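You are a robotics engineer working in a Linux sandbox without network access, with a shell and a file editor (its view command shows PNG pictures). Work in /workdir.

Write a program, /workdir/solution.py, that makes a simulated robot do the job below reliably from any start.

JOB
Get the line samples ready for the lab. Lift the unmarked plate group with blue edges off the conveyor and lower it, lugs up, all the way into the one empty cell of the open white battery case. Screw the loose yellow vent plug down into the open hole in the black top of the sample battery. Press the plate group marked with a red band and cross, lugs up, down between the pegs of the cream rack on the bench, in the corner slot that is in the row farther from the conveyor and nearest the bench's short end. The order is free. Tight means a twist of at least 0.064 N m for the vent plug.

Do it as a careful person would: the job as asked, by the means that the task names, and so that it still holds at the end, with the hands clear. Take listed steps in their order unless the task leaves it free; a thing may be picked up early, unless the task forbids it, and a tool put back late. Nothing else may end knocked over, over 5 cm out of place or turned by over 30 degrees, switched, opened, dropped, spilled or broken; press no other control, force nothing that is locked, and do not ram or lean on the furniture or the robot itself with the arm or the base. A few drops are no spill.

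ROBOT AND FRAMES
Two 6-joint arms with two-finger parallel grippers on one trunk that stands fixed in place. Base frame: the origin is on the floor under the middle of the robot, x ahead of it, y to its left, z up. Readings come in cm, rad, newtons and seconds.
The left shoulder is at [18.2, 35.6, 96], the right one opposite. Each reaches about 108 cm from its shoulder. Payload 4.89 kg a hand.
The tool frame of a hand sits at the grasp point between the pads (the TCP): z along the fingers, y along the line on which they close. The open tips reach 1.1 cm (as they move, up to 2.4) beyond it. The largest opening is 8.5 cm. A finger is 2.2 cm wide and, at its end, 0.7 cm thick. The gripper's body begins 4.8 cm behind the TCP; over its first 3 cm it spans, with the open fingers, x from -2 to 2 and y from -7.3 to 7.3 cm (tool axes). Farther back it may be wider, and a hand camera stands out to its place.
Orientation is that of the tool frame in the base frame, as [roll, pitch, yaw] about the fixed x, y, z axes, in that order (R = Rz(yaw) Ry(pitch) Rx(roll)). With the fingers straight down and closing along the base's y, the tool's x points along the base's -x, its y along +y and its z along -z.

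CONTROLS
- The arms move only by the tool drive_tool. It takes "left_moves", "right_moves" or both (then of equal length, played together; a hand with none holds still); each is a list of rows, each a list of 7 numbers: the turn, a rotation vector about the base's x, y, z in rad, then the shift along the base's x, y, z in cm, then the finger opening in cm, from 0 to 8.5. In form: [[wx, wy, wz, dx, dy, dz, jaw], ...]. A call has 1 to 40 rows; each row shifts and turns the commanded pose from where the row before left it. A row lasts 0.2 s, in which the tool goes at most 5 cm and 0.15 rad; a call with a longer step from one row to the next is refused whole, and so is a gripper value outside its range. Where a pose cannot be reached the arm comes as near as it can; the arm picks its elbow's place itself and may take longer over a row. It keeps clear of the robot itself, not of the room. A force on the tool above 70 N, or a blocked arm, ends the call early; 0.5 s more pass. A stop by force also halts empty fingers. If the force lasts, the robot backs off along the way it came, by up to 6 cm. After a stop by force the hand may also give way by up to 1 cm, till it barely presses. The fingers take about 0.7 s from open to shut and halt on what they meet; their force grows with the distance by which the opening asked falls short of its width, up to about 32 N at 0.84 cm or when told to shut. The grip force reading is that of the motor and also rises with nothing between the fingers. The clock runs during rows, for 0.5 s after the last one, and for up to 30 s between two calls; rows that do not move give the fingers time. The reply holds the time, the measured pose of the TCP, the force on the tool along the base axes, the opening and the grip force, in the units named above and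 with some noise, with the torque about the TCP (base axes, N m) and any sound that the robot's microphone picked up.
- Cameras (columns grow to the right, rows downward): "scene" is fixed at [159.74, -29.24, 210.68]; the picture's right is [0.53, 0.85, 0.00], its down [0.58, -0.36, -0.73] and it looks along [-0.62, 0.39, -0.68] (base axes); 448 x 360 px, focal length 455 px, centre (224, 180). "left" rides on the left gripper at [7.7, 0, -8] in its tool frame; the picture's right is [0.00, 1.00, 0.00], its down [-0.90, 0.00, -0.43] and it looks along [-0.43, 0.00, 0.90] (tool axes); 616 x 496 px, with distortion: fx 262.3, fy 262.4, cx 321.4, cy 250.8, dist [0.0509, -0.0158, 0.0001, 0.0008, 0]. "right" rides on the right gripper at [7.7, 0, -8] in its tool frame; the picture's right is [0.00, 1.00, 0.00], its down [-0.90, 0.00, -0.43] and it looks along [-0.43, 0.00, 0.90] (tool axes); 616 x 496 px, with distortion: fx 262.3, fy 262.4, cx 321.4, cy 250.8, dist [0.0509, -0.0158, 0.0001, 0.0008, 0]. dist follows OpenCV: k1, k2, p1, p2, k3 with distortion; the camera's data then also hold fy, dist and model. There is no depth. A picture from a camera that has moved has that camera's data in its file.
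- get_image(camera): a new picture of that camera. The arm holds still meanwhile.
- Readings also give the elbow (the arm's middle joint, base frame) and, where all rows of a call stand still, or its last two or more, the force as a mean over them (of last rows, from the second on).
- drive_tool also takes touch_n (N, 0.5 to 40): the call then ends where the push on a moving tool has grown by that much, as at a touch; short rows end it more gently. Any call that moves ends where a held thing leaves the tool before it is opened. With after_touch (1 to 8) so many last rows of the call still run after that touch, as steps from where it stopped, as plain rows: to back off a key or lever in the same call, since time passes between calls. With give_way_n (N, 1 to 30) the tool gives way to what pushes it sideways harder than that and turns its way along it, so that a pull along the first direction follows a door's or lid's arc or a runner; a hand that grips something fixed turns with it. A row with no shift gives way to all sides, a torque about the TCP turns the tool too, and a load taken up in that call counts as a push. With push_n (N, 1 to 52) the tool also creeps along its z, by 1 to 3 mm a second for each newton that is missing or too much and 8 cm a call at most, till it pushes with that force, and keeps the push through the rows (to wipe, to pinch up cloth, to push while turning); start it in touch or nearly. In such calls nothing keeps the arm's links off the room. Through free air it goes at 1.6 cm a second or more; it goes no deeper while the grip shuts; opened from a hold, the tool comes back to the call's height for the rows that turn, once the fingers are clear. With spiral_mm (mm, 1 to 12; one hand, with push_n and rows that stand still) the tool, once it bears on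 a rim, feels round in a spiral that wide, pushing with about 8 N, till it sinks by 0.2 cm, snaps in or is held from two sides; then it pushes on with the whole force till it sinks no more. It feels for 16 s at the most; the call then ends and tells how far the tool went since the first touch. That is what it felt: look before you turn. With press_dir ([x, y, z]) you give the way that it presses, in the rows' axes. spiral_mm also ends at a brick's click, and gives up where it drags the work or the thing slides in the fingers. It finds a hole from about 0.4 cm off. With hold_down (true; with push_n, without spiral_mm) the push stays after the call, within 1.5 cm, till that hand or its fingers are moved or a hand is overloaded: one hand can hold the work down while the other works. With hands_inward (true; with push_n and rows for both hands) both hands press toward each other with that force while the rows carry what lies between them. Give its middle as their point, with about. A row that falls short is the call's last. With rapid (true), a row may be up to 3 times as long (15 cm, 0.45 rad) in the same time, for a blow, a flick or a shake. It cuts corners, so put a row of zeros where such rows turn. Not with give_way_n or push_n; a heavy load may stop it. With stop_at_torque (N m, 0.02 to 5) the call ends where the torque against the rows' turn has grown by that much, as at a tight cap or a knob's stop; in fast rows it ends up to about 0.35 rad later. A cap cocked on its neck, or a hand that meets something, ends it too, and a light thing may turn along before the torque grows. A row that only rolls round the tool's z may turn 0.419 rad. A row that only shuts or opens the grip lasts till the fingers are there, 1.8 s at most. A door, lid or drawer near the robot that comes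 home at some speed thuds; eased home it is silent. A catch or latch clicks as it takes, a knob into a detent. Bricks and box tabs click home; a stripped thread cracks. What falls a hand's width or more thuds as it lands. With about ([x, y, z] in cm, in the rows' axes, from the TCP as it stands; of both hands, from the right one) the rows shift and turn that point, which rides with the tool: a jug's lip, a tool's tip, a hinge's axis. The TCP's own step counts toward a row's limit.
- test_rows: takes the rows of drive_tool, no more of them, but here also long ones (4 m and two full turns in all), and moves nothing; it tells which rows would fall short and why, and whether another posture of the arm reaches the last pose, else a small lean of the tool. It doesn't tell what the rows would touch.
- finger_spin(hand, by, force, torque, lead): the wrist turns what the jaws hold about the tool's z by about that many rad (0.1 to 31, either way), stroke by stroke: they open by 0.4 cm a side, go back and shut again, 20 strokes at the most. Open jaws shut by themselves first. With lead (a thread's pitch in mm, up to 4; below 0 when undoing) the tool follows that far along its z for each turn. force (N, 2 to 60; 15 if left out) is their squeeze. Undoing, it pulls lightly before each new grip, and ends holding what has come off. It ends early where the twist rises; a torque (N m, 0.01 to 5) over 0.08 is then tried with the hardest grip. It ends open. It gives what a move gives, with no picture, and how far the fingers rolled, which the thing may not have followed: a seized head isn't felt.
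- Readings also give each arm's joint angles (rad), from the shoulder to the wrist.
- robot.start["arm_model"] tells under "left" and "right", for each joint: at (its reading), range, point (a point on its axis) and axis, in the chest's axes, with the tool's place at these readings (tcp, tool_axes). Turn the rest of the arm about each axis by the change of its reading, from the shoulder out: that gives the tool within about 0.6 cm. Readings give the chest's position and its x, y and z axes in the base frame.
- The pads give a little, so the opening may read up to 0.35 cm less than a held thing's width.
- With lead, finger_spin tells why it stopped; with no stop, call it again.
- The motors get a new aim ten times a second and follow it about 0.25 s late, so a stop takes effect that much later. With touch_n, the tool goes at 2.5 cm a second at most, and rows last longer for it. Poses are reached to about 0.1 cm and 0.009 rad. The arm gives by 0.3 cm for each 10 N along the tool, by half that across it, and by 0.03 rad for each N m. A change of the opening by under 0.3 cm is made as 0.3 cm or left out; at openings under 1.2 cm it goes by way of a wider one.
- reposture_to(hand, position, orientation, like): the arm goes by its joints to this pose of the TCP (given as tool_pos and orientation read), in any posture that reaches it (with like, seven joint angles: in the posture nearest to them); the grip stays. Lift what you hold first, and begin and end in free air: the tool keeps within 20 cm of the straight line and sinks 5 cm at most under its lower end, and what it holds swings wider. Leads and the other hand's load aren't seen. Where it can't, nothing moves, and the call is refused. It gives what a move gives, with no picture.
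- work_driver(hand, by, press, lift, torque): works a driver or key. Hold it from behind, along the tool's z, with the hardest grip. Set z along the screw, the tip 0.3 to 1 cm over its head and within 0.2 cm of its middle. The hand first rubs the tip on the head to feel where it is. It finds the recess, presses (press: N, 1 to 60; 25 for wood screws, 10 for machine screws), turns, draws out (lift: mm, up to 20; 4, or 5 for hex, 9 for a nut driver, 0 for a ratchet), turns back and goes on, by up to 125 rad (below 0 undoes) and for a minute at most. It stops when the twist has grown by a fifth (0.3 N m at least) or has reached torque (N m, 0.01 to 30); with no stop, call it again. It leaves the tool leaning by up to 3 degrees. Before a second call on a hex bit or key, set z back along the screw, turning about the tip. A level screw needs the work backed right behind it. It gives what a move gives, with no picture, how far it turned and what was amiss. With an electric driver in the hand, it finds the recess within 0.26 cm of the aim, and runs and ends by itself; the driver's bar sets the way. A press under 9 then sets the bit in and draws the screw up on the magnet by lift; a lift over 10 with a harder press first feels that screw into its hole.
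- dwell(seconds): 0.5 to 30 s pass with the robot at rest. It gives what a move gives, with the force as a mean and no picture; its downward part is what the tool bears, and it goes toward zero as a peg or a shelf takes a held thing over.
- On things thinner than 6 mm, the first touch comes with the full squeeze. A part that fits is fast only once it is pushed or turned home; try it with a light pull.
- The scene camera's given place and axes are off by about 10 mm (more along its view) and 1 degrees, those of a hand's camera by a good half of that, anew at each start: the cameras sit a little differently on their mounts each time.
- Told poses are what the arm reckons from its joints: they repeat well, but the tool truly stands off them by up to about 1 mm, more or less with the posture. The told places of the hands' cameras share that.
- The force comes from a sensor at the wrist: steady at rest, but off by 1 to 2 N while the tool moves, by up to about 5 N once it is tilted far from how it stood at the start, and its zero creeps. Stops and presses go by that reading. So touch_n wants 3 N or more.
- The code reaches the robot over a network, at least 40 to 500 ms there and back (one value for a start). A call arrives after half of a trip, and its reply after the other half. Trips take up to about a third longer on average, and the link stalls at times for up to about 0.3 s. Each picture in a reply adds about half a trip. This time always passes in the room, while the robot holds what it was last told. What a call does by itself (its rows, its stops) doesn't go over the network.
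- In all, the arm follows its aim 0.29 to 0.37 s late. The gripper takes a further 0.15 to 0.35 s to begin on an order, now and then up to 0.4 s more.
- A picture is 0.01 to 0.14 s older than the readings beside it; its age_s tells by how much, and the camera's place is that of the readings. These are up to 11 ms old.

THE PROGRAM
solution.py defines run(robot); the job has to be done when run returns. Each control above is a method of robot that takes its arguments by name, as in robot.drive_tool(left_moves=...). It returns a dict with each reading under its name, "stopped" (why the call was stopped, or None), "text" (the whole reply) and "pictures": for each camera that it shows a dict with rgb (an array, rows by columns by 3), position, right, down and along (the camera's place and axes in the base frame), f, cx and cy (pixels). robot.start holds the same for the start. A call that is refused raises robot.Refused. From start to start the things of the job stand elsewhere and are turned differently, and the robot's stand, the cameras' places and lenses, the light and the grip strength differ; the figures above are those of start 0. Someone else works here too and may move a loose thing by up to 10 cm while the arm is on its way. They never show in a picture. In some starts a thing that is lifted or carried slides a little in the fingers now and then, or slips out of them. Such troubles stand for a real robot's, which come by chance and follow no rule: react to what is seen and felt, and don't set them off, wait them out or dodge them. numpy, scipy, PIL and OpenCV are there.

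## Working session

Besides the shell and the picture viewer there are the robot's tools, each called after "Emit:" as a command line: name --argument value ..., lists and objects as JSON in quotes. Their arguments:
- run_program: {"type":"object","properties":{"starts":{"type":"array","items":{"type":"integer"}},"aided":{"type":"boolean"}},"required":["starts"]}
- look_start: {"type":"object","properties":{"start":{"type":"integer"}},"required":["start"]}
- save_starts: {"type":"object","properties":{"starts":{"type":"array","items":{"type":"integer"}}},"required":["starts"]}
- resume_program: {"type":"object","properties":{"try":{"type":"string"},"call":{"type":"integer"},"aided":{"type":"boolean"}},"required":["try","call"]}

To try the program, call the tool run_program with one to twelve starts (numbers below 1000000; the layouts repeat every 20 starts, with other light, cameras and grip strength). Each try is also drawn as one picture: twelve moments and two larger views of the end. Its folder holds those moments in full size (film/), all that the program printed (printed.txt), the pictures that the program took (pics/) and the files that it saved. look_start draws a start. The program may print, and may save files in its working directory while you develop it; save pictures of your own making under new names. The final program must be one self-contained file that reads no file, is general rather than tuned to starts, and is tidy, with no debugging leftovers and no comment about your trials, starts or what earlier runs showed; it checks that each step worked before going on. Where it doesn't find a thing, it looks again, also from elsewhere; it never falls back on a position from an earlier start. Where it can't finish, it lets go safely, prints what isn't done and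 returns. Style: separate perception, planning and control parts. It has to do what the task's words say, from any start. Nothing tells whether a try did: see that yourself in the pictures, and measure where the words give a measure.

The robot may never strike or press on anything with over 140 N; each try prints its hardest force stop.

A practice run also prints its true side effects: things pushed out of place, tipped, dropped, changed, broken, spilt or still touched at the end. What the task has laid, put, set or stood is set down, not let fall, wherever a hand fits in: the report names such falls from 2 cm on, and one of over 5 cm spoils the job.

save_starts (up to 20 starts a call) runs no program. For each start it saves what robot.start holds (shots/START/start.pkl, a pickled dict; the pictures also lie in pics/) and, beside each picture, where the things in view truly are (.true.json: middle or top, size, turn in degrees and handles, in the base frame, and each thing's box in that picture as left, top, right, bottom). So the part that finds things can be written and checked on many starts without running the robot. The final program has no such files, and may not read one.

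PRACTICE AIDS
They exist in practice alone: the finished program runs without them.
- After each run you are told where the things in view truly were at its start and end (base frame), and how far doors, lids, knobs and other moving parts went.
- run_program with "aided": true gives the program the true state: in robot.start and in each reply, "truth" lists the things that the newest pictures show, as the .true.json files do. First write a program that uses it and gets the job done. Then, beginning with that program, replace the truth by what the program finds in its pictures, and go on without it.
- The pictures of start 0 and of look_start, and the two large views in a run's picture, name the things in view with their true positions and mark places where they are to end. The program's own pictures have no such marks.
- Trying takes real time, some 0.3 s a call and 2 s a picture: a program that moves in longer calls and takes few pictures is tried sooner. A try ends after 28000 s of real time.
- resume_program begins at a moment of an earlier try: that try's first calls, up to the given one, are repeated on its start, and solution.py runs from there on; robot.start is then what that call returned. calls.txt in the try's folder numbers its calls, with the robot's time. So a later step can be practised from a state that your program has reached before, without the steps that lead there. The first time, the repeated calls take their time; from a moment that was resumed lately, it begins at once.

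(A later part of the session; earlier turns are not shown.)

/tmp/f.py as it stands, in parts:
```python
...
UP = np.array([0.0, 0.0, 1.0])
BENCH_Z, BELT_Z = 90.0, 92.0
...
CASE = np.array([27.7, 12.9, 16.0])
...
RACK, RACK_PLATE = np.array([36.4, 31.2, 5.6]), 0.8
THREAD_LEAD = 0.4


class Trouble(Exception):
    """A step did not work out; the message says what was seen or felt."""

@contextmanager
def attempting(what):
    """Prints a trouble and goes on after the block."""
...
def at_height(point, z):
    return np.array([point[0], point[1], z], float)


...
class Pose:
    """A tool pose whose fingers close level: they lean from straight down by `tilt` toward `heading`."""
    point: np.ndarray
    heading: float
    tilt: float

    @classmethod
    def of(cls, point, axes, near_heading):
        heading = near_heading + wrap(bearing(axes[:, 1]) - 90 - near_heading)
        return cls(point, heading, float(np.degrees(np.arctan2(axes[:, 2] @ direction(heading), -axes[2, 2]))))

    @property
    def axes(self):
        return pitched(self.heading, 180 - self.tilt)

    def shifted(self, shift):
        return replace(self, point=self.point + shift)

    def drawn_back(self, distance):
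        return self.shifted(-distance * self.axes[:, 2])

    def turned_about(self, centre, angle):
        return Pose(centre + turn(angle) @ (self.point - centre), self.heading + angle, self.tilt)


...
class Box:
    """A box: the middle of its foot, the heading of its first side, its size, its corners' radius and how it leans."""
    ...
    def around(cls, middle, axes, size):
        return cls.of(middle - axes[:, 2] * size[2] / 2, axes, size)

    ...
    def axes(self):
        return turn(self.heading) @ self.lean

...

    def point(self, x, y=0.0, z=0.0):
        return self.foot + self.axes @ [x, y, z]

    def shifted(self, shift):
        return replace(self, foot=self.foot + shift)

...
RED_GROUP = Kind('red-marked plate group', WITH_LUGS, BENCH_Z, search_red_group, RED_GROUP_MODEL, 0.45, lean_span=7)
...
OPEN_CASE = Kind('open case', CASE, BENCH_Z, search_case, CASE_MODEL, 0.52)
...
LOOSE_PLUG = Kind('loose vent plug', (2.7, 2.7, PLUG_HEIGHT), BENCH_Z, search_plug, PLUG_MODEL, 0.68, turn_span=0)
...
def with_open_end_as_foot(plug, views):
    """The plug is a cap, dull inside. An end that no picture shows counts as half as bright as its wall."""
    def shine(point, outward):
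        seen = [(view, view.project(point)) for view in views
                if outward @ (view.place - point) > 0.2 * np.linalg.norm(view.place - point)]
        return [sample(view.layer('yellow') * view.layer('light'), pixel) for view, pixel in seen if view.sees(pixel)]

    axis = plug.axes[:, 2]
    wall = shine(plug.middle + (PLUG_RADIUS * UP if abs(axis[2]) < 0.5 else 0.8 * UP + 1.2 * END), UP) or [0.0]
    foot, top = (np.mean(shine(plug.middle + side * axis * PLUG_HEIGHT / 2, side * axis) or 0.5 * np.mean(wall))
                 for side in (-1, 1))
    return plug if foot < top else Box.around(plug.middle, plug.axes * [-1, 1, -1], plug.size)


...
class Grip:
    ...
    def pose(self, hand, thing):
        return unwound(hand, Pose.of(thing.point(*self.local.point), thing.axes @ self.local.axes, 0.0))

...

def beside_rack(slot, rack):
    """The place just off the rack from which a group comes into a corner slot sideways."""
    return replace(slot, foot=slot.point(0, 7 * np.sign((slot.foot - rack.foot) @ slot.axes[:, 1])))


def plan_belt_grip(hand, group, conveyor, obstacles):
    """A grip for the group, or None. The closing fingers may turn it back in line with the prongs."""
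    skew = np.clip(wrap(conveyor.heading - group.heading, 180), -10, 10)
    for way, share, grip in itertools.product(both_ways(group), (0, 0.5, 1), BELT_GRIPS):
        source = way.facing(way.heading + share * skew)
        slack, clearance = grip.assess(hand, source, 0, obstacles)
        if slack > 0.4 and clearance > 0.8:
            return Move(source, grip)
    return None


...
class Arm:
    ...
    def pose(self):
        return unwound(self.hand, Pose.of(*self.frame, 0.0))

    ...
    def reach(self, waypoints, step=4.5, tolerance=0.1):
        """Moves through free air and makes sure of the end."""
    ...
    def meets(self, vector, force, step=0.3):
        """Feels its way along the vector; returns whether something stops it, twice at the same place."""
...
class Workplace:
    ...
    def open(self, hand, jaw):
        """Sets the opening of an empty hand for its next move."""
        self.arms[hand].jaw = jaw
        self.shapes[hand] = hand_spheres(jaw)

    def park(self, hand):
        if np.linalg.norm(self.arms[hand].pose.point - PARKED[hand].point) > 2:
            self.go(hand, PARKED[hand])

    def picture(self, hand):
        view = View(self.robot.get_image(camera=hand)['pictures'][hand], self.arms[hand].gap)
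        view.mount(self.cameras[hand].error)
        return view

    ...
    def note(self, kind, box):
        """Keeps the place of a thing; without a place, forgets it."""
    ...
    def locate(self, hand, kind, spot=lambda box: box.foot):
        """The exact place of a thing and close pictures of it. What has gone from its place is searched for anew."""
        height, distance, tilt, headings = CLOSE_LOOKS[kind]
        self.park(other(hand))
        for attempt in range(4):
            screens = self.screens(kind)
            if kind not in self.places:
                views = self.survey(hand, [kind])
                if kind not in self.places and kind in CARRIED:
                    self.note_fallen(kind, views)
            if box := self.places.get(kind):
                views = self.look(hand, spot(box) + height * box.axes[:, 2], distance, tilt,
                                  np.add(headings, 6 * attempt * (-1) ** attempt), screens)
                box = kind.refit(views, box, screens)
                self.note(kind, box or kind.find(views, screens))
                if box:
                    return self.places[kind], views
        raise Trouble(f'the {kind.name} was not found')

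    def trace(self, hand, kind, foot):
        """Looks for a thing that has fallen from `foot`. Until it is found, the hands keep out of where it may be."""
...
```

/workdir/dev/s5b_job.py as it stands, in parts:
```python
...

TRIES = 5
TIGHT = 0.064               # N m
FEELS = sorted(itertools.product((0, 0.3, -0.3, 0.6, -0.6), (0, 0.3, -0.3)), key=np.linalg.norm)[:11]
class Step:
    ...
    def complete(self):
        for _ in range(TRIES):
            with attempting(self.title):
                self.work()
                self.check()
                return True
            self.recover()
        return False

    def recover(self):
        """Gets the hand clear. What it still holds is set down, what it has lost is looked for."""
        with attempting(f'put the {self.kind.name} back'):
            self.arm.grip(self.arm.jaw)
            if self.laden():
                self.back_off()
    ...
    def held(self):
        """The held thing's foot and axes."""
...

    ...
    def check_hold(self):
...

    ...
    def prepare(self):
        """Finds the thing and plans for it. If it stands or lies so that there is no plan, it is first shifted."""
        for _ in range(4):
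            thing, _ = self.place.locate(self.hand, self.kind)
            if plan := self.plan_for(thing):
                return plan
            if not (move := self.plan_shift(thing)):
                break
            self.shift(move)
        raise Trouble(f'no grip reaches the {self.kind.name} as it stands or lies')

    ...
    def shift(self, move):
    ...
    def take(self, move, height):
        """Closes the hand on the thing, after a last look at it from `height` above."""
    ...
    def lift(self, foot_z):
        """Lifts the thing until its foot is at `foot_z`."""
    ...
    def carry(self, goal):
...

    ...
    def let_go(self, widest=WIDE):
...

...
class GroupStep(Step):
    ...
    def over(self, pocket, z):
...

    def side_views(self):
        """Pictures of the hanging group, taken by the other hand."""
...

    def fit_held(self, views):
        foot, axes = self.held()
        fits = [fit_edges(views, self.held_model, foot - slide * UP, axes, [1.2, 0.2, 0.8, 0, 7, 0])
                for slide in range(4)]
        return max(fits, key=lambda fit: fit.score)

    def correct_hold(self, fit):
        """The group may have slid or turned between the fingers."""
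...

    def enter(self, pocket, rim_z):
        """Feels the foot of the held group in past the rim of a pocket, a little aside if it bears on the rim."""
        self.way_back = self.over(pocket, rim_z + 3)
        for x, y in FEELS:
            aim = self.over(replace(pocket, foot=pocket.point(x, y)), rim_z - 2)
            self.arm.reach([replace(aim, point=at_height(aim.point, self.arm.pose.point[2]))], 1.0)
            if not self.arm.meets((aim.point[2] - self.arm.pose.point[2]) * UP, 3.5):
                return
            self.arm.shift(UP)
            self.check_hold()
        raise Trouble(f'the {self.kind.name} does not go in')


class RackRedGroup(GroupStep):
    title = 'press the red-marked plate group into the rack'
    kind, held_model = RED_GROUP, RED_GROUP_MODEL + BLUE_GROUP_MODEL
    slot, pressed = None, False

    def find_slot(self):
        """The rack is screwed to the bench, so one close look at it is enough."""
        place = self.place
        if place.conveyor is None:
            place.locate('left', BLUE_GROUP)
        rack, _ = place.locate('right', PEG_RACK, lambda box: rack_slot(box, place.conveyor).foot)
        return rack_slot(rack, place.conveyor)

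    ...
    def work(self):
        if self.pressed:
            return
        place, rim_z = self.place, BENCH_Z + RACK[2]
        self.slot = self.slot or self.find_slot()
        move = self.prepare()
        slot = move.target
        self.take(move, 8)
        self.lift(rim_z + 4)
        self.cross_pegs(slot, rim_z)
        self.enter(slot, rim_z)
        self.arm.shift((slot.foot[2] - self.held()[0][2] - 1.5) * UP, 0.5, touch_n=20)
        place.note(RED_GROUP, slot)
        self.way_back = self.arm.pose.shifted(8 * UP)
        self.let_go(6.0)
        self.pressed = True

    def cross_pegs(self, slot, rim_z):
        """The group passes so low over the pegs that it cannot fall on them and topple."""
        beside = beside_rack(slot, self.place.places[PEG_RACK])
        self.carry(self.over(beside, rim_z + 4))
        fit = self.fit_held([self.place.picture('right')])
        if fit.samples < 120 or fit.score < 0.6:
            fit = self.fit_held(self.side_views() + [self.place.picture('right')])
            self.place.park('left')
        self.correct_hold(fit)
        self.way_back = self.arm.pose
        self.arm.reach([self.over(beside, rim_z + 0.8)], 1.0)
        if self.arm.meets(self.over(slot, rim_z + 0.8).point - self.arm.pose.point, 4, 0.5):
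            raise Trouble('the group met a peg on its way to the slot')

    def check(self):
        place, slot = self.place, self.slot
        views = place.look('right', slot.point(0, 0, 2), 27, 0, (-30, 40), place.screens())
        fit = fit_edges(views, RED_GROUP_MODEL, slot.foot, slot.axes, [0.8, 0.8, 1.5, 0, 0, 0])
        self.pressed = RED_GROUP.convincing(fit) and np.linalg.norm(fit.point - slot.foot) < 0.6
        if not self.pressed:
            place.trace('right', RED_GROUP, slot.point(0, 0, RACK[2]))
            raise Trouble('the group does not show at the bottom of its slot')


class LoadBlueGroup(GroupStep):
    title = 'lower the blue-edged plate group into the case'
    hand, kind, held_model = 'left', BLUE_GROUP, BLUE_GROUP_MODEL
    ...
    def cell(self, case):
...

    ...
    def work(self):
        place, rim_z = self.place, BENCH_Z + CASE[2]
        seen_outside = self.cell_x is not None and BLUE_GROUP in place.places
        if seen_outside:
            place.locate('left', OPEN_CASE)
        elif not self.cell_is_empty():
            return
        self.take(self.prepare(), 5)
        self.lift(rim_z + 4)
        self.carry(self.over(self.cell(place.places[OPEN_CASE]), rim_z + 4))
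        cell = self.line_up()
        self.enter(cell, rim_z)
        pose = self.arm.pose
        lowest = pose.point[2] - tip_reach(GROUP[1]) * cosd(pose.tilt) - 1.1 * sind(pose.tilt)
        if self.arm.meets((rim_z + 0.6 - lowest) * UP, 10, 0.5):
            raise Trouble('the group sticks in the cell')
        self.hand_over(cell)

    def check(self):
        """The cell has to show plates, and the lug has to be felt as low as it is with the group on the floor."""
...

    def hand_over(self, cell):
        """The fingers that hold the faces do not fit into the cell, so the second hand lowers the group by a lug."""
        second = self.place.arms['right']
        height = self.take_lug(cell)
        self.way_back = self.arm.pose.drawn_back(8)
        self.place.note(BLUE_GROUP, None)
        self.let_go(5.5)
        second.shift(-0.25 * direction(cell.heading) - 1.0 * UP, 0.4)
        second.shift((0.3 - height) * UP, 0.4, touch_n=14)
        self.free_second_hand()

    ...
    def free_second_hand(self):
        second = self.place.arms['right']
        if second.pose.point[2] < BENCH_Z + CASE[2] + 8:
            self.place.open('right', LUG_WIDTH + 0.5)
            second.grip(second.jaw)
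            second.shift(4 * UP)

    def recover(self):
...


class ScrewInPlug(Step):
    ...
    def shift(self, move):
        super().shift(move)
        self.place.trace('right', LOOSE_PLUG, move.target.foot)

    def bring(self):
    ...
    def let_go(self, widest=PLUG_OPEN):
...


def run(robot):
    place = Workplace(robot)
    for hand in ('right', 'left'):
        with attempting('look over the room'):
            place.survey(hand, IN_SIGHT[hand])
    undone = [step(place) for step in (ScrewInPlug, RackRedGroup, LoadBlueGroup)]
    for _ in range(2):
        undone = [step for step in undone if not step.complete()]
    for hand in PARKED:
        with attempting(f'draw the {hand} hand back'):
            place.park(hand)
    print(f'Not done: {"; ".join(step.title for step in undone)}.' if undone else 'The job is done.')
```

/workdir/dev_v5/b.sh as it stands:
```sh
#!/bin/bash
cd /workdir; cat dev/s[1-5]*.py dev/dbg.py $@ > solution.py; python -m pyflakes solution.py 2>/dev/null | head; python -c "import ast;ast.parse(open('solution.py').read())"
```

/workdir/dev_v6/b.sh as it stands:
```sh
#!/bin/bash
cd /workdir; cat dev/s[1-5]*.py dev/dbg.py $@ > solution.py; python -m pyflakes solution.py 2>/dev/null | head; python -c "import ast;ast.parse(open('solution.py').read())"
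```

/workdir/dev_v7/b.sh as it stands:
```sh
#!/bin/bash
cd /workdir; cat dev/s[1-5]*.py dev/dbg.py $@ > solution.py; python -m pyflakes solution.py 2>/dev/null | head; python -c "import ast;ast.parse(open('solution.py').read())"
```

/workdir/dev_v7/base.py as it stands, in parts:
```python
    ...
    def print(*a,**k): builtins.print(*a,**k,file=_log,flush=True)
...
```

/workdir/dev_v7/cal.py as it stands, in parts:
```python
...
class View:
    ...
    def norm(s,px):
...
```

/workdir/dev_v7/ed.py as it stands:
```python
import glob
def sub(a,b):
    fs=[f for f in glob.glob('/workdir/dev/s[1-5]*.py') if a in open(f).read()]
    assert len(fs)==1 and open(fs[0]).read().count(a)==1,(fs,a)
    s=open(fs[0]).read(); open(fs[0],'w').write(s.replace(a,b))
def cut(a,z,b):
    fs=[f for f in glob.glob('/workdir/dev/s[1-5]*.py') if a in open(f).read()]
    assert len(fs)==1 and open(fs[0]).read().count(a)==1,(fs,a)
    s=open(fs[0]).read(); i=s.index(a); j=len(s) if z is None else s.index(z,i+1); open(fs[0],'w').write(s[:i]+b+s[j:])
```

```bash
cd /workdir; cp -r dev dev_v8; cat > /tmp/e.py <<'EOF'
exec(open('/workdir/dev/ed.py').read())
cut('def beside_rack(', 'def plan_belt_grip', '')
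cut('''    def enter(self, pocket, rim_z):''', '''
class RackRedGroup''', '')
cut('''        place, rim_z = self.place, BENCH_Z + RACK[2]
        self.slot = self.slot''', '''    def check(self):
        place, slot = self.place, self.slot''', '''        self.slot = self.slot or self.find_slot()
        move = self.prepare()
        self.take(move, 8)
        self.lift(PEG_Z + 4)
        self.carry(self.over(move.target, PEG_Z + 4))
        self.press_in(move.target)
        self.place.note(RED_GROUP, move.target)
        self.way_back = self.arm.pose.shifted(8 * UP)
        self.let_go(6.0)
        self.pressed = True

    def measure_hold(self):
        """Where the hand's own camera shows too little of the group, the second hand helps."""
        fit = self.fit_held([self.place.picture('right')])
        if fit.samples < 120 or fit.score < 0.6:
            fit = self.fit_held(self.side_views() + [self.place.picture('right')])
            self.place.park('left')
        self.correct_hold(fit)

    def press_in(self, slot):
        """Presses the group down between the pegs. If it only bears on them, it is lifted and tried a little aside."""
        def seated():
            return np.linalg.norm(self.held()[0] - slot.foot) < 1.0

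        for x, y in FEELS[:5]:
            self.measure_hold()
            self.way_back = self.over(slot, PEG_Z + 4)
            self.arm.reach([self.over(replace(slot, foot=slot.point(x, y)), PEG_Z + 2.5)], 1.0)
            stopped = self.arm.shift((slot.foot[2] - self.held()[0][2] - 1.5) * UP, 0.5, touch_n=20)
            self.check_hold()
            if not (stopped and seated()):
                self.measure_hold()
            if seated():
                return
            self.arm.shift((PEG_Z + 3 - self.held()[0][2]) * UP)
            self.check_hold()
        raise Trouble('the group does not go down between the pegs')

''')
sub('''    def hand_over(self, cell):''', '''    def enter(self, cell):
        """Feels the foot of the group in past the rim of the cell, a little aside if it bears on the rim."""
        self.way_back = self.over(cell, RIM_Z + 3)
        for x, y in FEELS:
            aim = self.over(replace(cell, foot=cell.point(x, y)), RIM_Z - 2)
            self.arm.reach([replace(aim, point=at_height(aim.point, self.arm.pose.point[2]))], 1.0)
            if not self.arm.meets((aim.point[2] - self.arm.pose.point[2]) * UP, 3.5):
                return
            self.arm.shift(UP)
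            self.check_hold()
        raise Trouble('the group does not go into the cell')

    def hand_over(self, cell):''')
sub("place, rim_z = self.place, BENCH_Z + CASE[2]\n        seen", "place = self.place\n        seen")
sub("self.lift(rim_z + 4)\n        self.carry(self.over(self.cell(place.places[OPEN_CASE]), rim_z + 4))", "self.lift(RIM_Z + 4)\n        self.carry(self.over(self.cell(place.places[OPEN_CASE]), RIM_Z + 4))")
sub("self.enter(cell, rim_z)", "self.enter(cell)")
sub("(rim_z + 0.6 - lowest)", "(RIM_Z + 0.6 - lowest)")
sub("second.pose.point[2] < BENCH_Z + CASE[2] + 8", "second.pose.point[2] < RIM_Z + 8")
sub("THREAD_LEAD = 0.4\n", "THREAD_LEAD = 0.4\nRIM_Z, PEG_Z = BENCH_Z + CASE[2], BENCH_Z + RACK[2]\n")
sub("for slide in range(4)]", "for slide in range(-1, 4)]")
sub('''        super().shift(move)
        self.place.trace('right', LOOSE_PLUG, move.target.foot)
''', '''        """On its side the plug's ends look much alike, but it is known which way round it was laid down."""
        super().shift(move)
        self.place.trace('right', LOOSE_PLUG, move.target.foot)
        plug = self.place.places.get(LOOSE_PLUG)
        if plug and abs(plug.tilt - 90) < 45 and plug.axes[:, 2] @ move.target.axes[:, 2] < 0:
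            self.place.note(LOOSE_PLUG, plug.end_for_end)
''')
sub("return plug if foot < top else Box.around(plug.middle, plug.axes * [-1, 1, -1], plug.size)", "return plug if foot < top else plug.end_for_end")
sub('''    def point(self, x, y=0.0, z=0.0):
        return self.foot''', '''    @property
    def end_for_end(self):
        return Box.around(self.middle, self.axes * [-1, 1, -1], self.size)

    def point(self, x, y=0.0, z=0.0):
        return self.foot''')
sub('''        for _ in range(4):
            thing, _ = self.place.locate''', '''        for _ in range(6):
            thing, _ = self.place.locate''')
sub('''@contextmanager
def attempting''', '''class DeadEnd(Trouble):
    """A trouble that doing the same again at once would not cure."""


@contextmanager
def attempting''')
sub("raise Trouble(f'the {kind.name} was not found')", "raise DeadEnd(f'the {kind.name} was not found')")
sub("raise Trouble(f'no grip reaches the", "raise DeadEnd(f'no grip reaches the")
sub('''            with attempting(self.title):
                self.work()
                self.check()
                return True
            self.recover()
        return False
''', '''            try:
                self.work()
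                self.check()
                return True
            except Trouble as trouble:
                print(f'Trying to {self.title}: {trouble}.')
                self.recover()
                if isinstance(trouble, DeadEnd):
                    break
        return False
''')
sub("    for _ in range(2):\n        undone", "    for _ in range(ROUNDS):\n        undone")
sub("TRIES = 5\n", "ROUNDS, TRIES = 3, 4\n")
EOF
python /tmp/e.py; cat dev/s[1-5]*.py > /tmp/f.py; python dev/lint.py /tmp/f.py; sed -n '/^class GroupStep/,/^class LoadBlue/p' dev/s5b_job.py | sed -n 18,120p
```

```text
undefined set()
2080 lines; over 120: 0 over 130: 0 max 120

    def held_box(self):
        return Box.of(*self.held(), WITH_LUGS)

    def over(self, pocket, z):
        return self.hold.pose_for(self.hand, replace(pocket, foot=at_height(pocket.foot, z)))

    def side_views(self):
        """Pictures of the hanging group, taken by the other hand."""
        second = other(self.hand)
        self.place.open(second, 8.5)
        views = self.place.look(second, self.held()[0] + UP, 26, 25, (-10, 25), self.place.screens(self.kind))
        self.check_hold()
        return views

    def fit_held(self, views):
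        foot, axes = self.held()
        fits = [fit_edges(views, self.held_model, foot - slide * UP, axes, [1.2, 0.2, 0.8, 0, 7, 0])
                for slide in range(-1, 4)]
        return max(fits, key=lambda fit: fit.score)

    def correct_hold(self, fit):
        """The group may have slid or turned between the fingers."""
        if fit.samples < 20 or fit.score < 0.3:
            raise Trouble(f'the {self.kind.name} does not show in the hand as it should')
        self.hold = Hold.of(fit.point, fit.axes, *self.arm.frame)


class RackRedGroup(GroupStep):
    title = 'press the red-marked plate group into the rack'
    kind, held_model = RED_GROUP, RED_GROUP_MODEL + BLUE_GROUP_MODEL
    slot, pressed = None, False

    def find_slot(self):
        """The rack is screwed to the bench, so one close look at it is enough."""
        place = self.place
        if place.conveyor is None:
            place.locate('left', BLUE_GROUP)
        rack, _ = place.locate('right', PEG_RACK, lambda box: rack_slot(box, place.conveyor).foot)
        return rack_slot(rack, place.conveyor)

    def plan_for(self, group):
        return plan_transfer('right', BENCH_GRIPS, both_ways(group), both_ways(self.slot), self.obstacles())

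    def work(self):
        if self.pressed:
            return
        self.slot = self.slot or self.find_slot()
        move = self.prepare()
        self.take(move, 8)
        self.lift(PEG_Z + 4)
        self.carry(self.over(move.target, PEG_Z + 4))
        self.press_in(move.target)
        self.place.note(RED_GROUP, move.target)
        self.way_back = self.arm.pose.shifted(8 * UP)
        self.let_go(6.0)
        self.pressed = True

    def measure_hold(self):
        """Where the hand's own camera shows too little of the group, the second hand helps."""
        fit = self.fit_held([self.place.picture('right')])
        if fit.samples < 120 or fit.score < 0.6:
            fit = self.fit_held(self.side_views() + [self.place.picture('right')])
            self.place.park('left')
        self.correct_hold(fit)

    def press_in(self, slot):
        """Presses the group down between the pegs. If it only bears on them, it is lifted and tried a little aside."""
        def seated():
            return np.linalg.norm(self.held()[0] - slot.foot) < 1.0

        for x, y in FEELS[:5]:
            self.measure_hold()
            self.way_back = self.over(slot, PEG_Z + 4)
            self.arm.reach([self.over(replace(slot, foot=slot.point(x, y)), PEG_Z + 2.5)], 1.0)
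            stopped = self.arm.shift((slot.foot[2] - self.held()[0][2] - 1.5) * UP, 0.5, touch_n=20)
            self.check_hold()
            if not (stopped and seated()):
                self.measure_hold()
            if seated():
                return
            self.arm.shift((PEG_Z + 3 - self.held()[0][2]) * UP)
            self.check_hold()
        raise Trouble('the group does not go down between the pegs')

    def check(self):
        place, slot = self.place, self.slot
        views = place.look('right', slot.point(0, 0, 2), 27, 0, (-30, 40), place.screens())
        fit = fit_edges(views, RED_GROUP_MODEL, slot.foot, slot.axes, [0.8, 0.8, 1.5, 0, 0, 0])
        self.pressed = RED_GROUP.convincing(fit) and np.linalg.norm(fit.point - slot.foot) < 0.6
        if not self.pressed:
            place.trace('right', RED_GROUP, slot.point(0, 0, RACK[2]))
            raise Trouble('the group does not show at the bottom of its slot')


class LoadBlueGroup(GroupStep):
```

```bash
cd /workdir; dev/b.sh; timeout 500 python dev/t20.py 2>&1 | tail -25
```

```text
Traceback (most recent call last):
  File "/workdir/dev/t20.py", line 24, in <module>
    b=G.pose('right',beside_rack(m.target,L['rack'])).shifted(8.8*UP); o.append('%.1f/%.1f'%assess('right',[b,b.shifted(-3.2*UP)],laden(G),obs[:-1])); w=tr(lambda:route('right',a,b,laden(G),obs,True))
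                     ^^^^^^^^^^^
NameError: name 'beside_rack' is not defined
```

```bash
cd /workdir; sed -i "s/beside_rack(m.target,L\['rack'\])/m.target/" dev/t20.py; timeout 500 python dev/t20.py 2>&1 | tail -25; cat dev/t20.py
```

```text
0 2.0/-0.6 (45, 20, 2.3, 7.0, 45) [(55, -8, 111, 44), (74, 6, 111, 44)] t15 pick 77 42..-27 0.7s
1 5.1/-0.6 (45, 20, 2.3, 7.0, 45) [(41, -4, 115, 44), (72, -7, 123, 44)] t0 pick 123 47..-22 3.6s
2 5.1/-0.6 (45, 20, 2.3, 7.0, 45) [(70, -14, 111, 44)] t5 pick 53 42..-27 0.6s
3 7.5/-0.6 (45, 20, 2.3, 7.0, 45) [(43, -1, 111, 45), (69, 0, 111, 45)] t0 pick 121 62..-7 0.6s
4 3.1/-0.6 (45, -15, 2.3, 7.0, 225) [(55, -8, 111, -135), (76, 5, 111, -135)] t5 pick 73 39..-30 0.9s
5 5.1/-0.6 (45, 20, 2.3, 7.0, 45) [(77, -8, 111, 44)] t35 pick 23 18..-31 0.9s
6 6.4/-0.6 (45, 20, 2.3, 7.0, 45) [(53, -11, 111, 44)] t5 pick 127 58..-11 0.8s
7 3.5/-0.6 (45, 20, 2.3, 7.0, 45) [(58, -11, 111, 45), (80, -11, 111, 45)] t0 pick 79 39..-30 drag t56 0.7s
8 7.5/-0.6 (45, 20, 2.3, 7.0, 45) [(48, -9, 111, 45)] t20 pick 101 60..-9 0.7s
9 3.5/-0.6 (45, 20, 2.3, 7.0, 45) [(47, -5, 115, 45), (76, -10, 127, 45)] t25 pick 9 15..-54 drag t56 2.7s
10 5.1/-0.6 (45, 20, 2.3, 7.0, 45) [(50, -3, 111, 44), (77, -8, 111, 44)] t0 pick 113 56..-13 0.6s
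11 5.1/-0.6 (45, 20, 2.3, 7.0, 45) [(70, -14, 111, 44)] t0 pick 123 48..-21 0.6s
12 3.5/-0.6 (45, 20, 2.3, 7.0, 45) [(74, -17, 111, 45)] t15 pick 79 29..-40 drag t56 0.7s
13 6.4/-0.6 (45, 20, 2.3, 7.0, 45) [(67, -10, 111, 44)] t0 pick 27 36..-33 0.6s
14 5.1/-0.6 (45, 20, 2.3, 7.0, 45) [(70, -14, 111, 44)] t0 pick 123 49..-20 0.6s
15 5.1/-0.6 (225, -20, 2.3, 7.0, 225) [(40, -6, 119, -135), (79, -3, 123, -135)] t20 pick 63 55..-14 1.8s
16 5.1/-0.6 (45, 20, 2.3, 7.0, 45) [(77, -8, 111, 44)] t15 pick 43 31..-38 0.7s
17 6.4/-0.6 (45, 20, 2.3, 7.0, 45) [(45, 2, 119, 44), (69, -4, 123, 44)] t0 pick 47 63..-6 3.5s
18 3.5/-0.6 (45, 20, 2.3, 7.0, 45) [(80, -11, 111, 45)] t0 pick 89 45..-24 drag t50 0.7s
19 6.4/-0.6 (45, 20, 2.3, 7.0, 45) [(53, -6, 111, 44)] t10 pick 57 35..-34 0.6s
exec(open('dev/data.py').read())
import json,sys
def layout(s):
    T={}; plugs=[]
    for f in glob.glob(f'shots/{s}/pics/*.true.json'):
        d=json.load(open(f)); d=d if isinstance(d,list) else d.get('things',d)
        for t in d:
            T[t['name']]=t
    slot=at_height(T['plate group']['centre']-56.8*U-21.7*V,90.8); b=T['dry sample battery']
    blue=Box(at_height(T['plate group']['centre'],92),45,WITH_LUGS)
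    red=at_height(T['red-crossed plate group']['centre'],90) if 'red-crossed plate group' in T else slot+[-39.6,-.7,-.8]
    return dict(slot=Box(slot,45,WITH_LUGS),rack=Box(slot+10.25*U-11.25*V-.8*UP,45,RACK),blue=blue,red=Box(red,45,WITH_LUGS),case=Box(red+[26.2,16.3,0],45,CASE),
      bat=Box(at_height(b['centre'],90),b['yaw']+90,SAMPLE_BATTERY.size),plug=Box(at_height(slot-16.5*U+11.45*V,90),0,LOOSE_PLUG.size))
def laden(G): return np.vstack([hand_spheres(G.width),np.c_[G.hold.point+GROUP_SPHERES[:,:3]@G.hold.axes.T,GROUP_SPHERES[:,3]]])
if __name__=='__main__':
  for s in range(20):
    L=layout(s); F=furniture(L['rack'],L['blue']); t=time.time(); o=[]
    def tr(f):
        try: return f()
        except Trouble as e: return str(e)
    obs=F+[L['case'],L['rack']]+battery_parts(L['bat'])
    m=plan_transfer('right',BENCH_GRIPS,both_ways(L['red']),both_ways(L['slot']),obs); G=m.grip
    a=G.pose('right',m.thing).shifted(9.6*UP)
    b=G.pose('right',m.target).shifted(8.8*UP); o.append('%.1f/%.1f'%assess('right',[b,b.shifted(-3.2*UP)],laden(G),obs[:-1])); w=tr(lambda:route('right',a,b,laden(G),obs,True))
    o+=[(m.thing.heading,G.local.tilt,round(13.3-float(G.local.point[2]),1),G.opening,m.target.heading),w if isinstance(w,str) else [(*p.point.round().astype(int).tolist(),int(p.heading)) for p in w[:-1]]]
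    r=plan_plug('right',L['plug'],L['bat'].point(CELL_X[0],VENT_Y,BATTERY[2]),F+[L['case'],L['red'],L['rack']]+battery_parts(L['bat'],CELL_X[0])); o.append(r and 't%d pick %d %d..%d'%(r.tilt,r.pick.thing.heading,r.first,r.last))
    g=L['blue']
    while (m:=plan_belt_grip('left',g,L['blue'],F+[L['case']])) is None:
        P=plan_drag('left',g,L['blue'],F+[L['case']]); o.append('drag t%d'%(P.grip.local.tilt)); g=P.target
    print(s,*o,'%.1fs'%(time.time()-t))
```

Emit:
run_program --starts '[124,135,129,122,121,117,112,113,114,116,118,119]' --aided false

```text
start 124: the program ran to its end; ended at 346 s after 154 calls; force stops 0; side effects: none; picture: runs/038_start124/film.png
truly, at the start (base frame, cm): plate group middle [107.5, 54.1, 99.5], turned 45.0 degrees; dry sample battery middle [81.3, -21.9, 99.6], turned 44.0 degrees; red-crossed plate group middle [42.1, 4.5, 97.5], turned 45.0 degrees; fourth rack slot top [82.7, -1.4, 90.8], turned 45.0 degrees; vent plug middle [71.8, -15.3, 108.2], turned 44.0 degrees; vent plug middle [75.0, -18.6, 108.2], turned 44.0 degrees
truly, at the end (base frame, cm): plate group middle [69.9, 22.5, 97.9], turned -45.0 degrees; dry sample battery middle [81.3, -21.9, 99.6], turned 44.0 degrees; red-crossed plate group middle [82.7, -1.2, 98.3], turned -134.0 degrees; fourth rack slot top [82.7, -1.4, 90.8], turned 45.0 degrees
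truly, parts that move: tamper foot slides from 0 (shut) to 28 (open) mm: -0 at the start, -0 to -0 on the way, -0 at the end; slat belt slides from 0 (shut) to 520 (open) mm: -0 at the start, -0 to -0 on the way, 0 at the end; top bench drawer slides from 0 (shut) to 380 (open) mm: 0 at the start, 0 to 0 on the way, 0 at the end
The job is done.

start 135: the program ran to its end; ended at 358 s after 154 calls; force stops 0; side effects: none; picture: runs/038_start135/film.png
truly, at the start (base frame, cm): plate group middle [107.5, 54.1, 99.5], turned 45.0 degrees; dry sample battery middle [71.1, -24.3, 99.6], turned 156.0 degrees; red-crossed plate group middle [42.2, -3.0, 97.5], turned 45.0 degrees; fourth rack slot top [82.7, -1.4, 90.8], turned 45.0 degrees; vent plug middle [72.2, -27.3, 108.2], turned 156.0 degrees; vent plug middle [70.3, -31.5, 108.2], turned 156.0 degrees; vent plug middle [74.1, -23.2, 108.2], turned 156.0 degrees; vent plug middle [68.5, -35.6, 108.2], turned 156.0 degrees; vent plug middle [75.9, -19.0, 108.2], turned 156.0 degrees; white plate group middle [60.4, 5.2, 97.9], turned 135.0 degrees; vent plug middle [62.9, -5.0, 90.8], turned 45.0 degrees; white plate group middle [63.6, 8.4, 97.9], turned 135.0 degrees; white plate group middle [66.8, 11.6, 97.9], turned 135.0 degrees
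truly, at the end (base frame, cm): plate group middle [69.9, 14.9, 97.9], turned -45.0 degrees; dry sample battery middle [71.1, -24.3, 99.6], turned 156.0 degrees; red-crossed plate group middle [82.7, -1.5, 98.3], turned 45.0 degrees; fourth rack slot top [82.7, -1.4, 90.8], turned 45.0 degrees; vent plug middle [68.5, -35.6, 108.2], turned 156.0 degrees; vent plug middle [70.3, -31.5, 108.2], turned 156.0 degrees; vent plug middle [72.2, -27.3, 108.2], turned 156.0 degrees
truly, parts that move: tamper foot slides from 0 (shut) to 28 (open) mm: -0 at the start, -0 to -0 on the way, -0 at the end; slat belt slides from 0 (shut) to 520 (open) mm: -0 at the start, -0 to -0 on the way, -0 at the end
The job is done.

start 129: the program ran to its end; ended at 666 s after 305 calls; force stops 0; side effects: none; picture: runs/038_start129/film.png
truly, at the start (base frame, cm): plate group middle [111.0, 50.6, 99.5], turned 45.0 degrees; dry sample battery middle [76.9, -25.9, 99.6], turned 54.0 degrees; red-crossed plate group middle [46.7, -5.7, 97.5], turned 45.0 degrees; fourth rack slot top [86.3, -5.0, 90.8], turned 45.0 degrees; vent plug middle [66.4, -21.0, 108.2], turned 54.0 degrees; vent plug middle [70.1, -23.7, 108.2], turned 54.0 degrees; white plate group middle [64.8, 2.6, 97.9], turned 135.0 degrees; vent plug middle [73.8, -26.4, 108.2], turned 54.0 degrees
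truly, at the end (base frame, cm): plate group middle [74.4, 12.3, 97.9], turned -45.0 degrees; dry sample battery middle [76.9, -25.9, 99.6], turned 54.0 degrees; red-crossed plate group middle [86.3, -5.0, 98.3], turned 45.0 degrees; fourth rack slot top [86.3, -5.0, 90.8], turned 45.0 degrees; vent plug middle [66.4, -21.0, 108.2], turned 54.0 degrees; vent plug middle [70.1, -23.7, 108.2], turned 54.0 degrees; vent plug middle [73.8, -26.4, 108.2], turned 54.0 degrees
truly, parts that move: tamper foot slides from 0 (shut) to 28 (open) mm: -0 at the start, -0 to -0 on the way, -0 at the end; slat belt slides from 0 (shut) to 520 (open) mm: -0 at the start, -0 to -0 on the way, -0 at the end; top bench drawer slides from 0 (shut) to 380 (open) mm: 0 at the start, 0 to 0 on the way, 0 at the end
Trying to press the red-marked plate group into the rack: the group does not go down between the pegs.
Trying to press the red-marked plate group into the rack: the group does not go down between the pegs.
Trying to press the red-marked plate group into the rack: the group does not go down between the pegs.
The job is done.

start 122: the program ran to its end; ended at 475 s after 218 calls; force stops 0; side effects: none; picture: runs/038_start122/film.png
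truly, at the start (base frame, cm): plate group middle [107.5, 54.1, 99.5], turned 45.0 degrees; dry sample battery middle [93.0, -37.3, 99.6], turned -142.0 degrees; red-crossed plate group middle [48.4, -1.8, 97.5], turned 45.0 degrees; fourth rack slot top [82.7, -1.4, 90.8], turned 45.0 degrees; vent plug middle [62.9, -5.0, 90.8], turned 45.0 degrees; vent plug middle [90.5, -30.6, 108.2], turned -142.0 degrees
truly, at the end (base frame, cm): plate group middle [76.1, 16.1, 97.9], turned -45.0 degrees; dry sample battery middle [93.0, -37.3, 99.6], turned -142.0 degrees; red-crossed plate group middle [82.7, -1.5, 98.3], turned 45.0 degrees; fourth rack slot top [82.7, -1.4, 90.8], turned 45.0 degrees
truly, parts that move: tamper foot slides from 0 (shut) to 28 (open) mm: -0 at the start, -0 to -0 on the way, -0 at the end; slat belt slides from 0 (shut) to 520 (open) mm: -0 at the start, -0 to -0 on the way, -0 at the end; top bench drawer slides from 0 (shut) to 380 (open) mm: 0 at the start, 0 to 0 on the way, 0 at the end
Trying to screw the vent plug into the sample battery: the right hand stopped in row 18 (right hand): the held thing left the tool; the commanded pose is now the measured one.
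The job is done.

start 121: the program ran to its end; ended at 407 s after 175 calls; force stops 0; side effects: none; picture: runs/038_start121/film.png
truly, at the start (base frame, cm): plate group middle [107.5, 54.2, 99.5], turned 45.0 degrees; dry sample battery middle [70.9, -23.1, 99.6], turned 89.0 degrees; red-crossed plate group middle [43.6, -1.7, 97.5], turned 45.0 degrees; fourth rack slot top [82.7, -1.4, 90.8], turned 45.0 degrees; vent plug middle [59.5, -25.1, 108.2], turned 89.0 degrees; vent plug middle [64.1, -25.2, 108.2], turned 89.0 degrees; vent plug middle [68.6, -25.3, 108.2], turned 89.0 degrees; vent plug middle [73.2, -25.4, 108.2], turned 89.0 degrees; vent plug middle [77.7, -25.4, 108.2], turned 89.0 degrees; white plate group middle [61.7, 6.6, 97.9], turned 135.0 degrees; vent plug middle [62.9, -4.9, 90.8], turned 45.0 degrees; white plate group middle [64.9, 9.8, 97.9], turned 135.0 degrees
truly, at the end (base frame, cm): plate group middle [71.3, 16.2, 97.9], turned -45.0 degrees; dry sample battery middle [70.9, -23.1, 99.6], turned 89.0 degrees; red-crossed plate group middle [82.6, -1.4, 98.3], turned 45.0 degrees; fourth rack slot top [82.7, -1.4, 90.8], turned 45.0 degrees; vent plug middle [59.5, -25.1, 108.2], turned 89.0 degrees; vent plug middle [64.0, -25.2, 108.2], turned 89.0 degrees; vent plug middle [68.6, -25.3, 108.2], turned 89.0 degrees; vent plug middle [73.1, -25.4, 108.2], turned 89.0 degrees
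truly, parts that move: tamper foot slides from 0 (shut) to 28 (open) mm: -0 at the start, -0 to -0 on the way, -0 at the end; slat belt slides from 0 (shut) to 520 (open) mm: -0 at the start, -0 to -0 on the way, -0 at the end; top bench drawer slides from 0 (shut) to 380 (open) mm: 0 at the start, 0 to 0 on the way, 0 at the end
Trying to press the red-marked plate group into the rack: the right hand stopped in row 12 (right hand): the held thing left the tool; the commanded pose is now the measured one.
The job is done.

start 117: the program ran to its end; ended at 327 s after 147 calls; force stops 0; side effects: none; picture: runs/038_start117/film.png
truly, at the start (base frame, cm): plate group middle [104.0, 57.7, 99.5], turned 45.0 degrees; dry sample battery middle [66.6, -22.1, 99.6], turned -134.0 degrees; red-crossed plate group middle [44.5, 2.2, 97.5], turned 45.0 degrees; fourth rack slot top [79.2, 2.1, 90.8], turned 45.0 degrees; vent plug middle [63.2, -15.8, 108.2], turned -134.0 degrees; vent plug middle [66.5, -18.9, 108.2], turned -134.0 degrees; vent plug middle [69.8, -22.1, 108.2], turned -134.0 degrees; vent plug middle [59.4, -1.4, 90.8], turned 45.0 degrees; white plate group middle [62.7, 10.5, 97.9], turned 135.0 degrees; vent plug middle [73.1, -25.2, 108.2], turned -134.0 degrees
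truly, at the end (base frame, cm): plate group middle [72.3, 20.2, 97.9], turned -45.0 degrees; dry sample battery middle [66.6, -22.1, 99.6], turned -134.0 degrees; red-crossed plate group middle [79.2, 2.0, 98.3], turned 45.0 degrees; fourth rack slot top [79.2, 2.1, 90.8], turned 45.0 degrees; vent plug middle [63.2, -15.8, 108.2], turned -134.0 degrees; vent plug middle [59.9, -12.6, 108.2], turned 152.0 degrees; vent plug middle [66.5, -18.9, 108.2], turned -134.0 degrees; vent plug middle [69.8, -22.1, 108.2], turned -134.0 degrees; vent plug middle [73.1, -25.2, 108.2], turned -134.0 degrees
truly, parts that move: tamper foot slides from 0 (shut) to 28 (open) mm: -0 at the start, -0 to -0 on the way, -0 at the end; slat belt slides from 0 (shut) to 520 (open) mm: -0 at the start, -0 to -0 on the way, -0 at the end; top bench drawer slides from 0 (shut) to 380 (open) mm: 0 at the start, 0 to 0 on the way, 0 at the end
The job is done.

start 112: the program ran to its end; ended at 368 s after 156 calls; force stops 0; side effects: none; picture: runs/038_start112/film.png
truly, at the start (base frame, cm): plate group middle [111.0, 50.6, 99.5], turned 45.0 degrees; dry sample battery middle [81.5, -40.0, 99.6], turned 45.0 degrees; red-crossed plate group middle [46.2, -6.1, 97.5], turned 45.0 degrees; fourth rack slot top [86.3, -5.0, 90.8], turned 45.0 degrees
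truly, at the end (base frame, cm): plate group middle [73.8, 11.7, 97.9], turned -45.0 degrees; dry sample battery middle [81.4, -40.0, 99.6], turned 45.0 degrees; red-crossed plate group middle [86.0, -5.0, 98.3], turned 45.0 degrees; fourth rack slot top [86.3, -5.0, 90.8], turned 45.0 degrees; vent plug middle [71.8, -33.6, 108.2], turned 45.0 degrees; vent plug middle [75.0, -36.8, 108.2], turned 45.0 degrees
truly, parts that move: tamper foot slides from 0 (shut) to 28 (open) mm: -0 at the start, -0 to -0 on the way, -0 at the end; slat belt slides from 0 (shut) to 520 (open) mm: -0 at the start, -0 to -0 on the way, -0 at the end; top bench drawer slides from 0 (shut) to 380 (open) mm: 0 at the start, 0 to 0 on the way, 0 at the end
The job is done.

start 113: the program ran to its end; ended at 336 s after 144 calls; force stops 0; side effects: none; picture: runs/038_start113/film.png
truly, at the start (base frame, cm): plate group middle [104.0, 57.7, 99.5], turned 45.0 degrees; dry sample battery middle [77.1, -30.9, 99.6], turned -21.0 degrees; red-crossed plate group middle [40.1, 1.9, 97.5], turned 45.0 degrees; fourth rack slot top [79.2, 2.1, 90.8], turned 45.0 degrees; white plate group middle [58.3, 10.2, 97.9], turned 135.0 degrees; white plate group middle [61.5, 13.4, 97.9], turned 135.0 degrees; white plate group middle [64.7, 16.6, 97.9], turned 135.0 degrees; empty battery case middle [66.3, 18.2, 98.0], turned 135.0 degrees; white plate group middle [71.1, 23.0, 97.9], turned 135.0 degrees; vent plug middle [59.4, -1.4, 90.8], turned 45.0 degrees; white plate group middle [74.3, 26.1, 97.9], turned 135.0 degrees
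truly, at the end (base frame, cm): plate group middle [67.9, 19.9, 97.9], turned -45.0 degrees; dry sample battery middle [77.1, -30.9, 99.6], turned -21.0 degrees; red-crossed plate group middle [79.1, 2.0, 98.3], turned 45.0 degrees; fourth rack slot top [79.2, 2.1, 90.8], turned 45.0 degrees; vent plug middle [71.1, -40.8, 108.2], turned 47.0 degrees; vent plug middle [72.7, -36.5, 108.2], turned -21.0 degrees; vent plug middle [74.3, -32.3, 108.2], turned -21.0 degrees
truly, parts that move: tamper foot slides from 0 (shut) to 28 (open) mm: -0 at the start, -0 to -0 on the way, -0 at the end; slat belt slides from 0 (shut) to 520 (open) mm: -0 at the start, -0 to -0 on the way, -0 at the end; top bench drawer slides from 0 (shut) to 380 (open) mm: 0 at the start, 0 to 0 on the way, 0 at the end
The job is done.

start 114: the program ran to its end; ended at 335 s after 144 calls; force stops 0; side effects: none; picture: runs/038_start114/film.png
truly, at the start (base frame, cm): plate group middle [107.5, 54.1, 99.5], turned 45.0 degrees; dry sample battery middle [75.9, -35.6, 99.6], turned -142.0 degrees; red-crossed plate group middle [43.6, -1.6, 97.5], turned 45.0 degrees; fourth rack slot top [82.7, -1.4, 90.8], turned 45.0 degrees
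truly, at the end (base frame, cm): plate group middle [71.3, 16.3, 97.9], turned -45.0 degrees; dry sample battery middle [75.9, -35.6, 99.6], turned -142.0 degrees; red-crossed plate group middle [82.7, -1.5, 98.3], turned 45.0 degrees; fourth rack slot top [82.7, -1.4, 90.8], turned 45.0 degrees; vent plug middle [70.5, -25.3, 108.2], turned 61.0 degrees; vent plug middle [73.4, -28.9, 108.2], turned -142.0 degrees; vent plug middle [76.2, -32.4, 108.2], turned -142.0 degrees
truly, parts that move: tamper foot slides from 0 (shut) to 28 (open) mm: -0 at the start, -0 to -0 on the way, -0 at the end; slat belt slides from 0 (shut) to 520 (open) mm: -0 at the start, -0 to -0 on the way, 0 at the end; top bench drawer slides from 0 (shut) to 380 (open) mm: 0 at the start, 0 to 0 on the way, 0 at the end
The job is done.

start 116: the program ran to its end; ended at 598 s after 220 calls; force stops 0; side effects: none; picture: runs/038_start116/film.png
truly, at the start (base frame, cm): plate group middle [107.5, 54.1, 99.5], turned 45.0 degrees; dry sample battery middle [87.4, -33.3, 99.6], turned 39.0 degrees; red-crossed plate group middle [48.5, 3.2, 97.5], turned 45.0 degrees; fourth rack slot top [82.7, -1.4, 90.8], turned 45.0 degrees; vent plug middle [78.5, -25.8, 108.2], turned 39.0 degrees; vent plug middle [62.9, -5.0, 90.8], turned 45.0 degrees; vent plug middle [81.4, -29.4, 108.2], turned 39.0 degrees
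truly, at the end (base frame, cm): plate group middle [76.2, 21.1, 97.9], turned -45.0 degrees; dry sample battery middle [87.4, -33.3, 99.6], turned 39.0 degrees; red-crossed plate group middle [82.6, -1.5, 98.3], turned 45.0 degrees; fourth rack slot top [82.7, -1.4, 90.8], turned 45.0 degrees
truly, parts that move: tamper foot slides from 0 (shut) to 28 (open) mm: -0 at the start, -0 to -0 on the way, -0 at the end; slat belt slides from 0 (shut) to 520 (open) mm: -0 at the start, -0 to -0 on the way, -0 at the end; top bench drawer slides from 0 (shut) to 380 (open) mm: 0 at the start, 0 to 0 on the way, 0 at the end
Trying to press the red-marked plate group into the rack: the right hand stopped in row 8 (right hand): the held thing left the tool; the commanded pose is now the measured one.
Trying to press the red-marked plate group into the rack: the right hand stopped in row 12 (right hand): the held thing left the tool; the commanded pose is now the measured one.
Trying to put the red-marked plate group back: the right hand stopped in row 6 (right hand): the held thing left the tool; the commanded pose is now the measured one.
The job is done.

start 118: the program ran to its end; ended at 339 s after 154 calls; force stops 0; side effects: none; picture: runs/038_start118/film.png
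truly, at the start (base frame, cm): plate group middle [111.0, 50.6, 99.5], turned 45.0 degrees; dry sample battery middle [79.5, -39.8, 99.6], turned -135.0 degrees; red-crossed plate group middle [51.9, -0.4, 97.5], turned 45.0 degrees; fourth rack slot top [86.3, -5.0, 90.8], turned 45.0 degrees; white plate group middle [70.1, 7.8, 97.9], turned 135.0 degrees; white plate group middle [73.3, 11.0, 97.9], turned 135.0 degrees; vent plug middle [76.3, -33.4, 108.2], turned -135.0 degrees; white plate group middle [76.5, 14.2, 97.9], turned 135.0 degrees; vent plug middle [66.5, -8.5, 90.8], turned 45.0 degrees; empty battery case middle [78.1, 15.8, 98.0], turned 135.0 degrees; vent plug middle [79.5, -36.7, 108.2], turned -135.0 degrees
truly, at the end (base frame, cm): plate group middle [79.6, 17.6, 97.9], turned -45.0 degrees; dry sample battery middle [79.5, -39.8, 99.6], turned -135.0 degrees; red-crossed plate group middle [86.1, -5.2, 98.3], turned 45.0 degrees; fourth rack slot top [86.3, -5.0, 90.8], turned 45.0 degrees; vent plug middle [73.1, -30.2, 108.2], turned 92.0 degrees; vent plug middle [76.3, -33.4, 108.2], turned -135.0 degrees
truly, parts that move: tamper foot slides from 0 (shut) to 28 (open) mm: -0 at the start, -0 to -0 on the way, -0 at the end; slat belt slides from 0 (shut) to 520 (open) mm: -0 at the start, -0 to -0 on the way, -0 at the end; top bench drawer slides from 0 (shut) to 380 (open) mm: 0 at the start, 0 to 0 on the way, 0 at the end
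The job is done.

start 119: the program ran to its end; ended at 415 s after 195 calls; force stops 0; side effects: none; picture: runs/038_start119/film.png
truly, at the start (base frame, cm): plate group middle [104.0, 57.7, 99.5], turned 45.0 degrees; dry sample battery middle [83.9, -27.8, 99.6], turned 42.0 degrees; red-crossed plate group middle [39.9, 6.8, 97.5], turned 45.0 degrees; fourth rack slot top [79.2, 2.1, 90.8], turned 45.0 degrees; vent plug middle [74.7, -20.8, 108.2], turned 42.0 degrees; vent plug middle [59.4, -1.4, 90.8], turned 45.0 degrees
truly, at the end (base frame, cm): plate group middle [67.5, 24.6, 97.9], turned -45.0 degrees; dry sample battery middle [83.9, -27.8, 99.6], turned 42.0 degrees; red-crossed plate group middle [79.1, 2.1, 98.3], turned 46.0 degrees; fourth rack slot top [79.2, 2.1, 90.8], turned 45.0 degrees
truly, parts that move: tamper foot slides from 0 (shut) to 28 (open) mm: -0 at the start, -0 to -0 on the way, -0 at the end; slat belt slides from 0 (shut) to 520 (open) mm: -0 at the start, -0 to -0 on the way, -0 at the end
Trying to screw the vent plug into the sample battery: the right hand stopped in row 6 (right hand): the held thing left the tool; the commanded pose is now the measured one.
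Trying to lower the blue-edged plate group into the case: the left hand stopped in row 6 (left hand): the held thing left the tool; the commanded pose is now the measured one.
The job is done.
```

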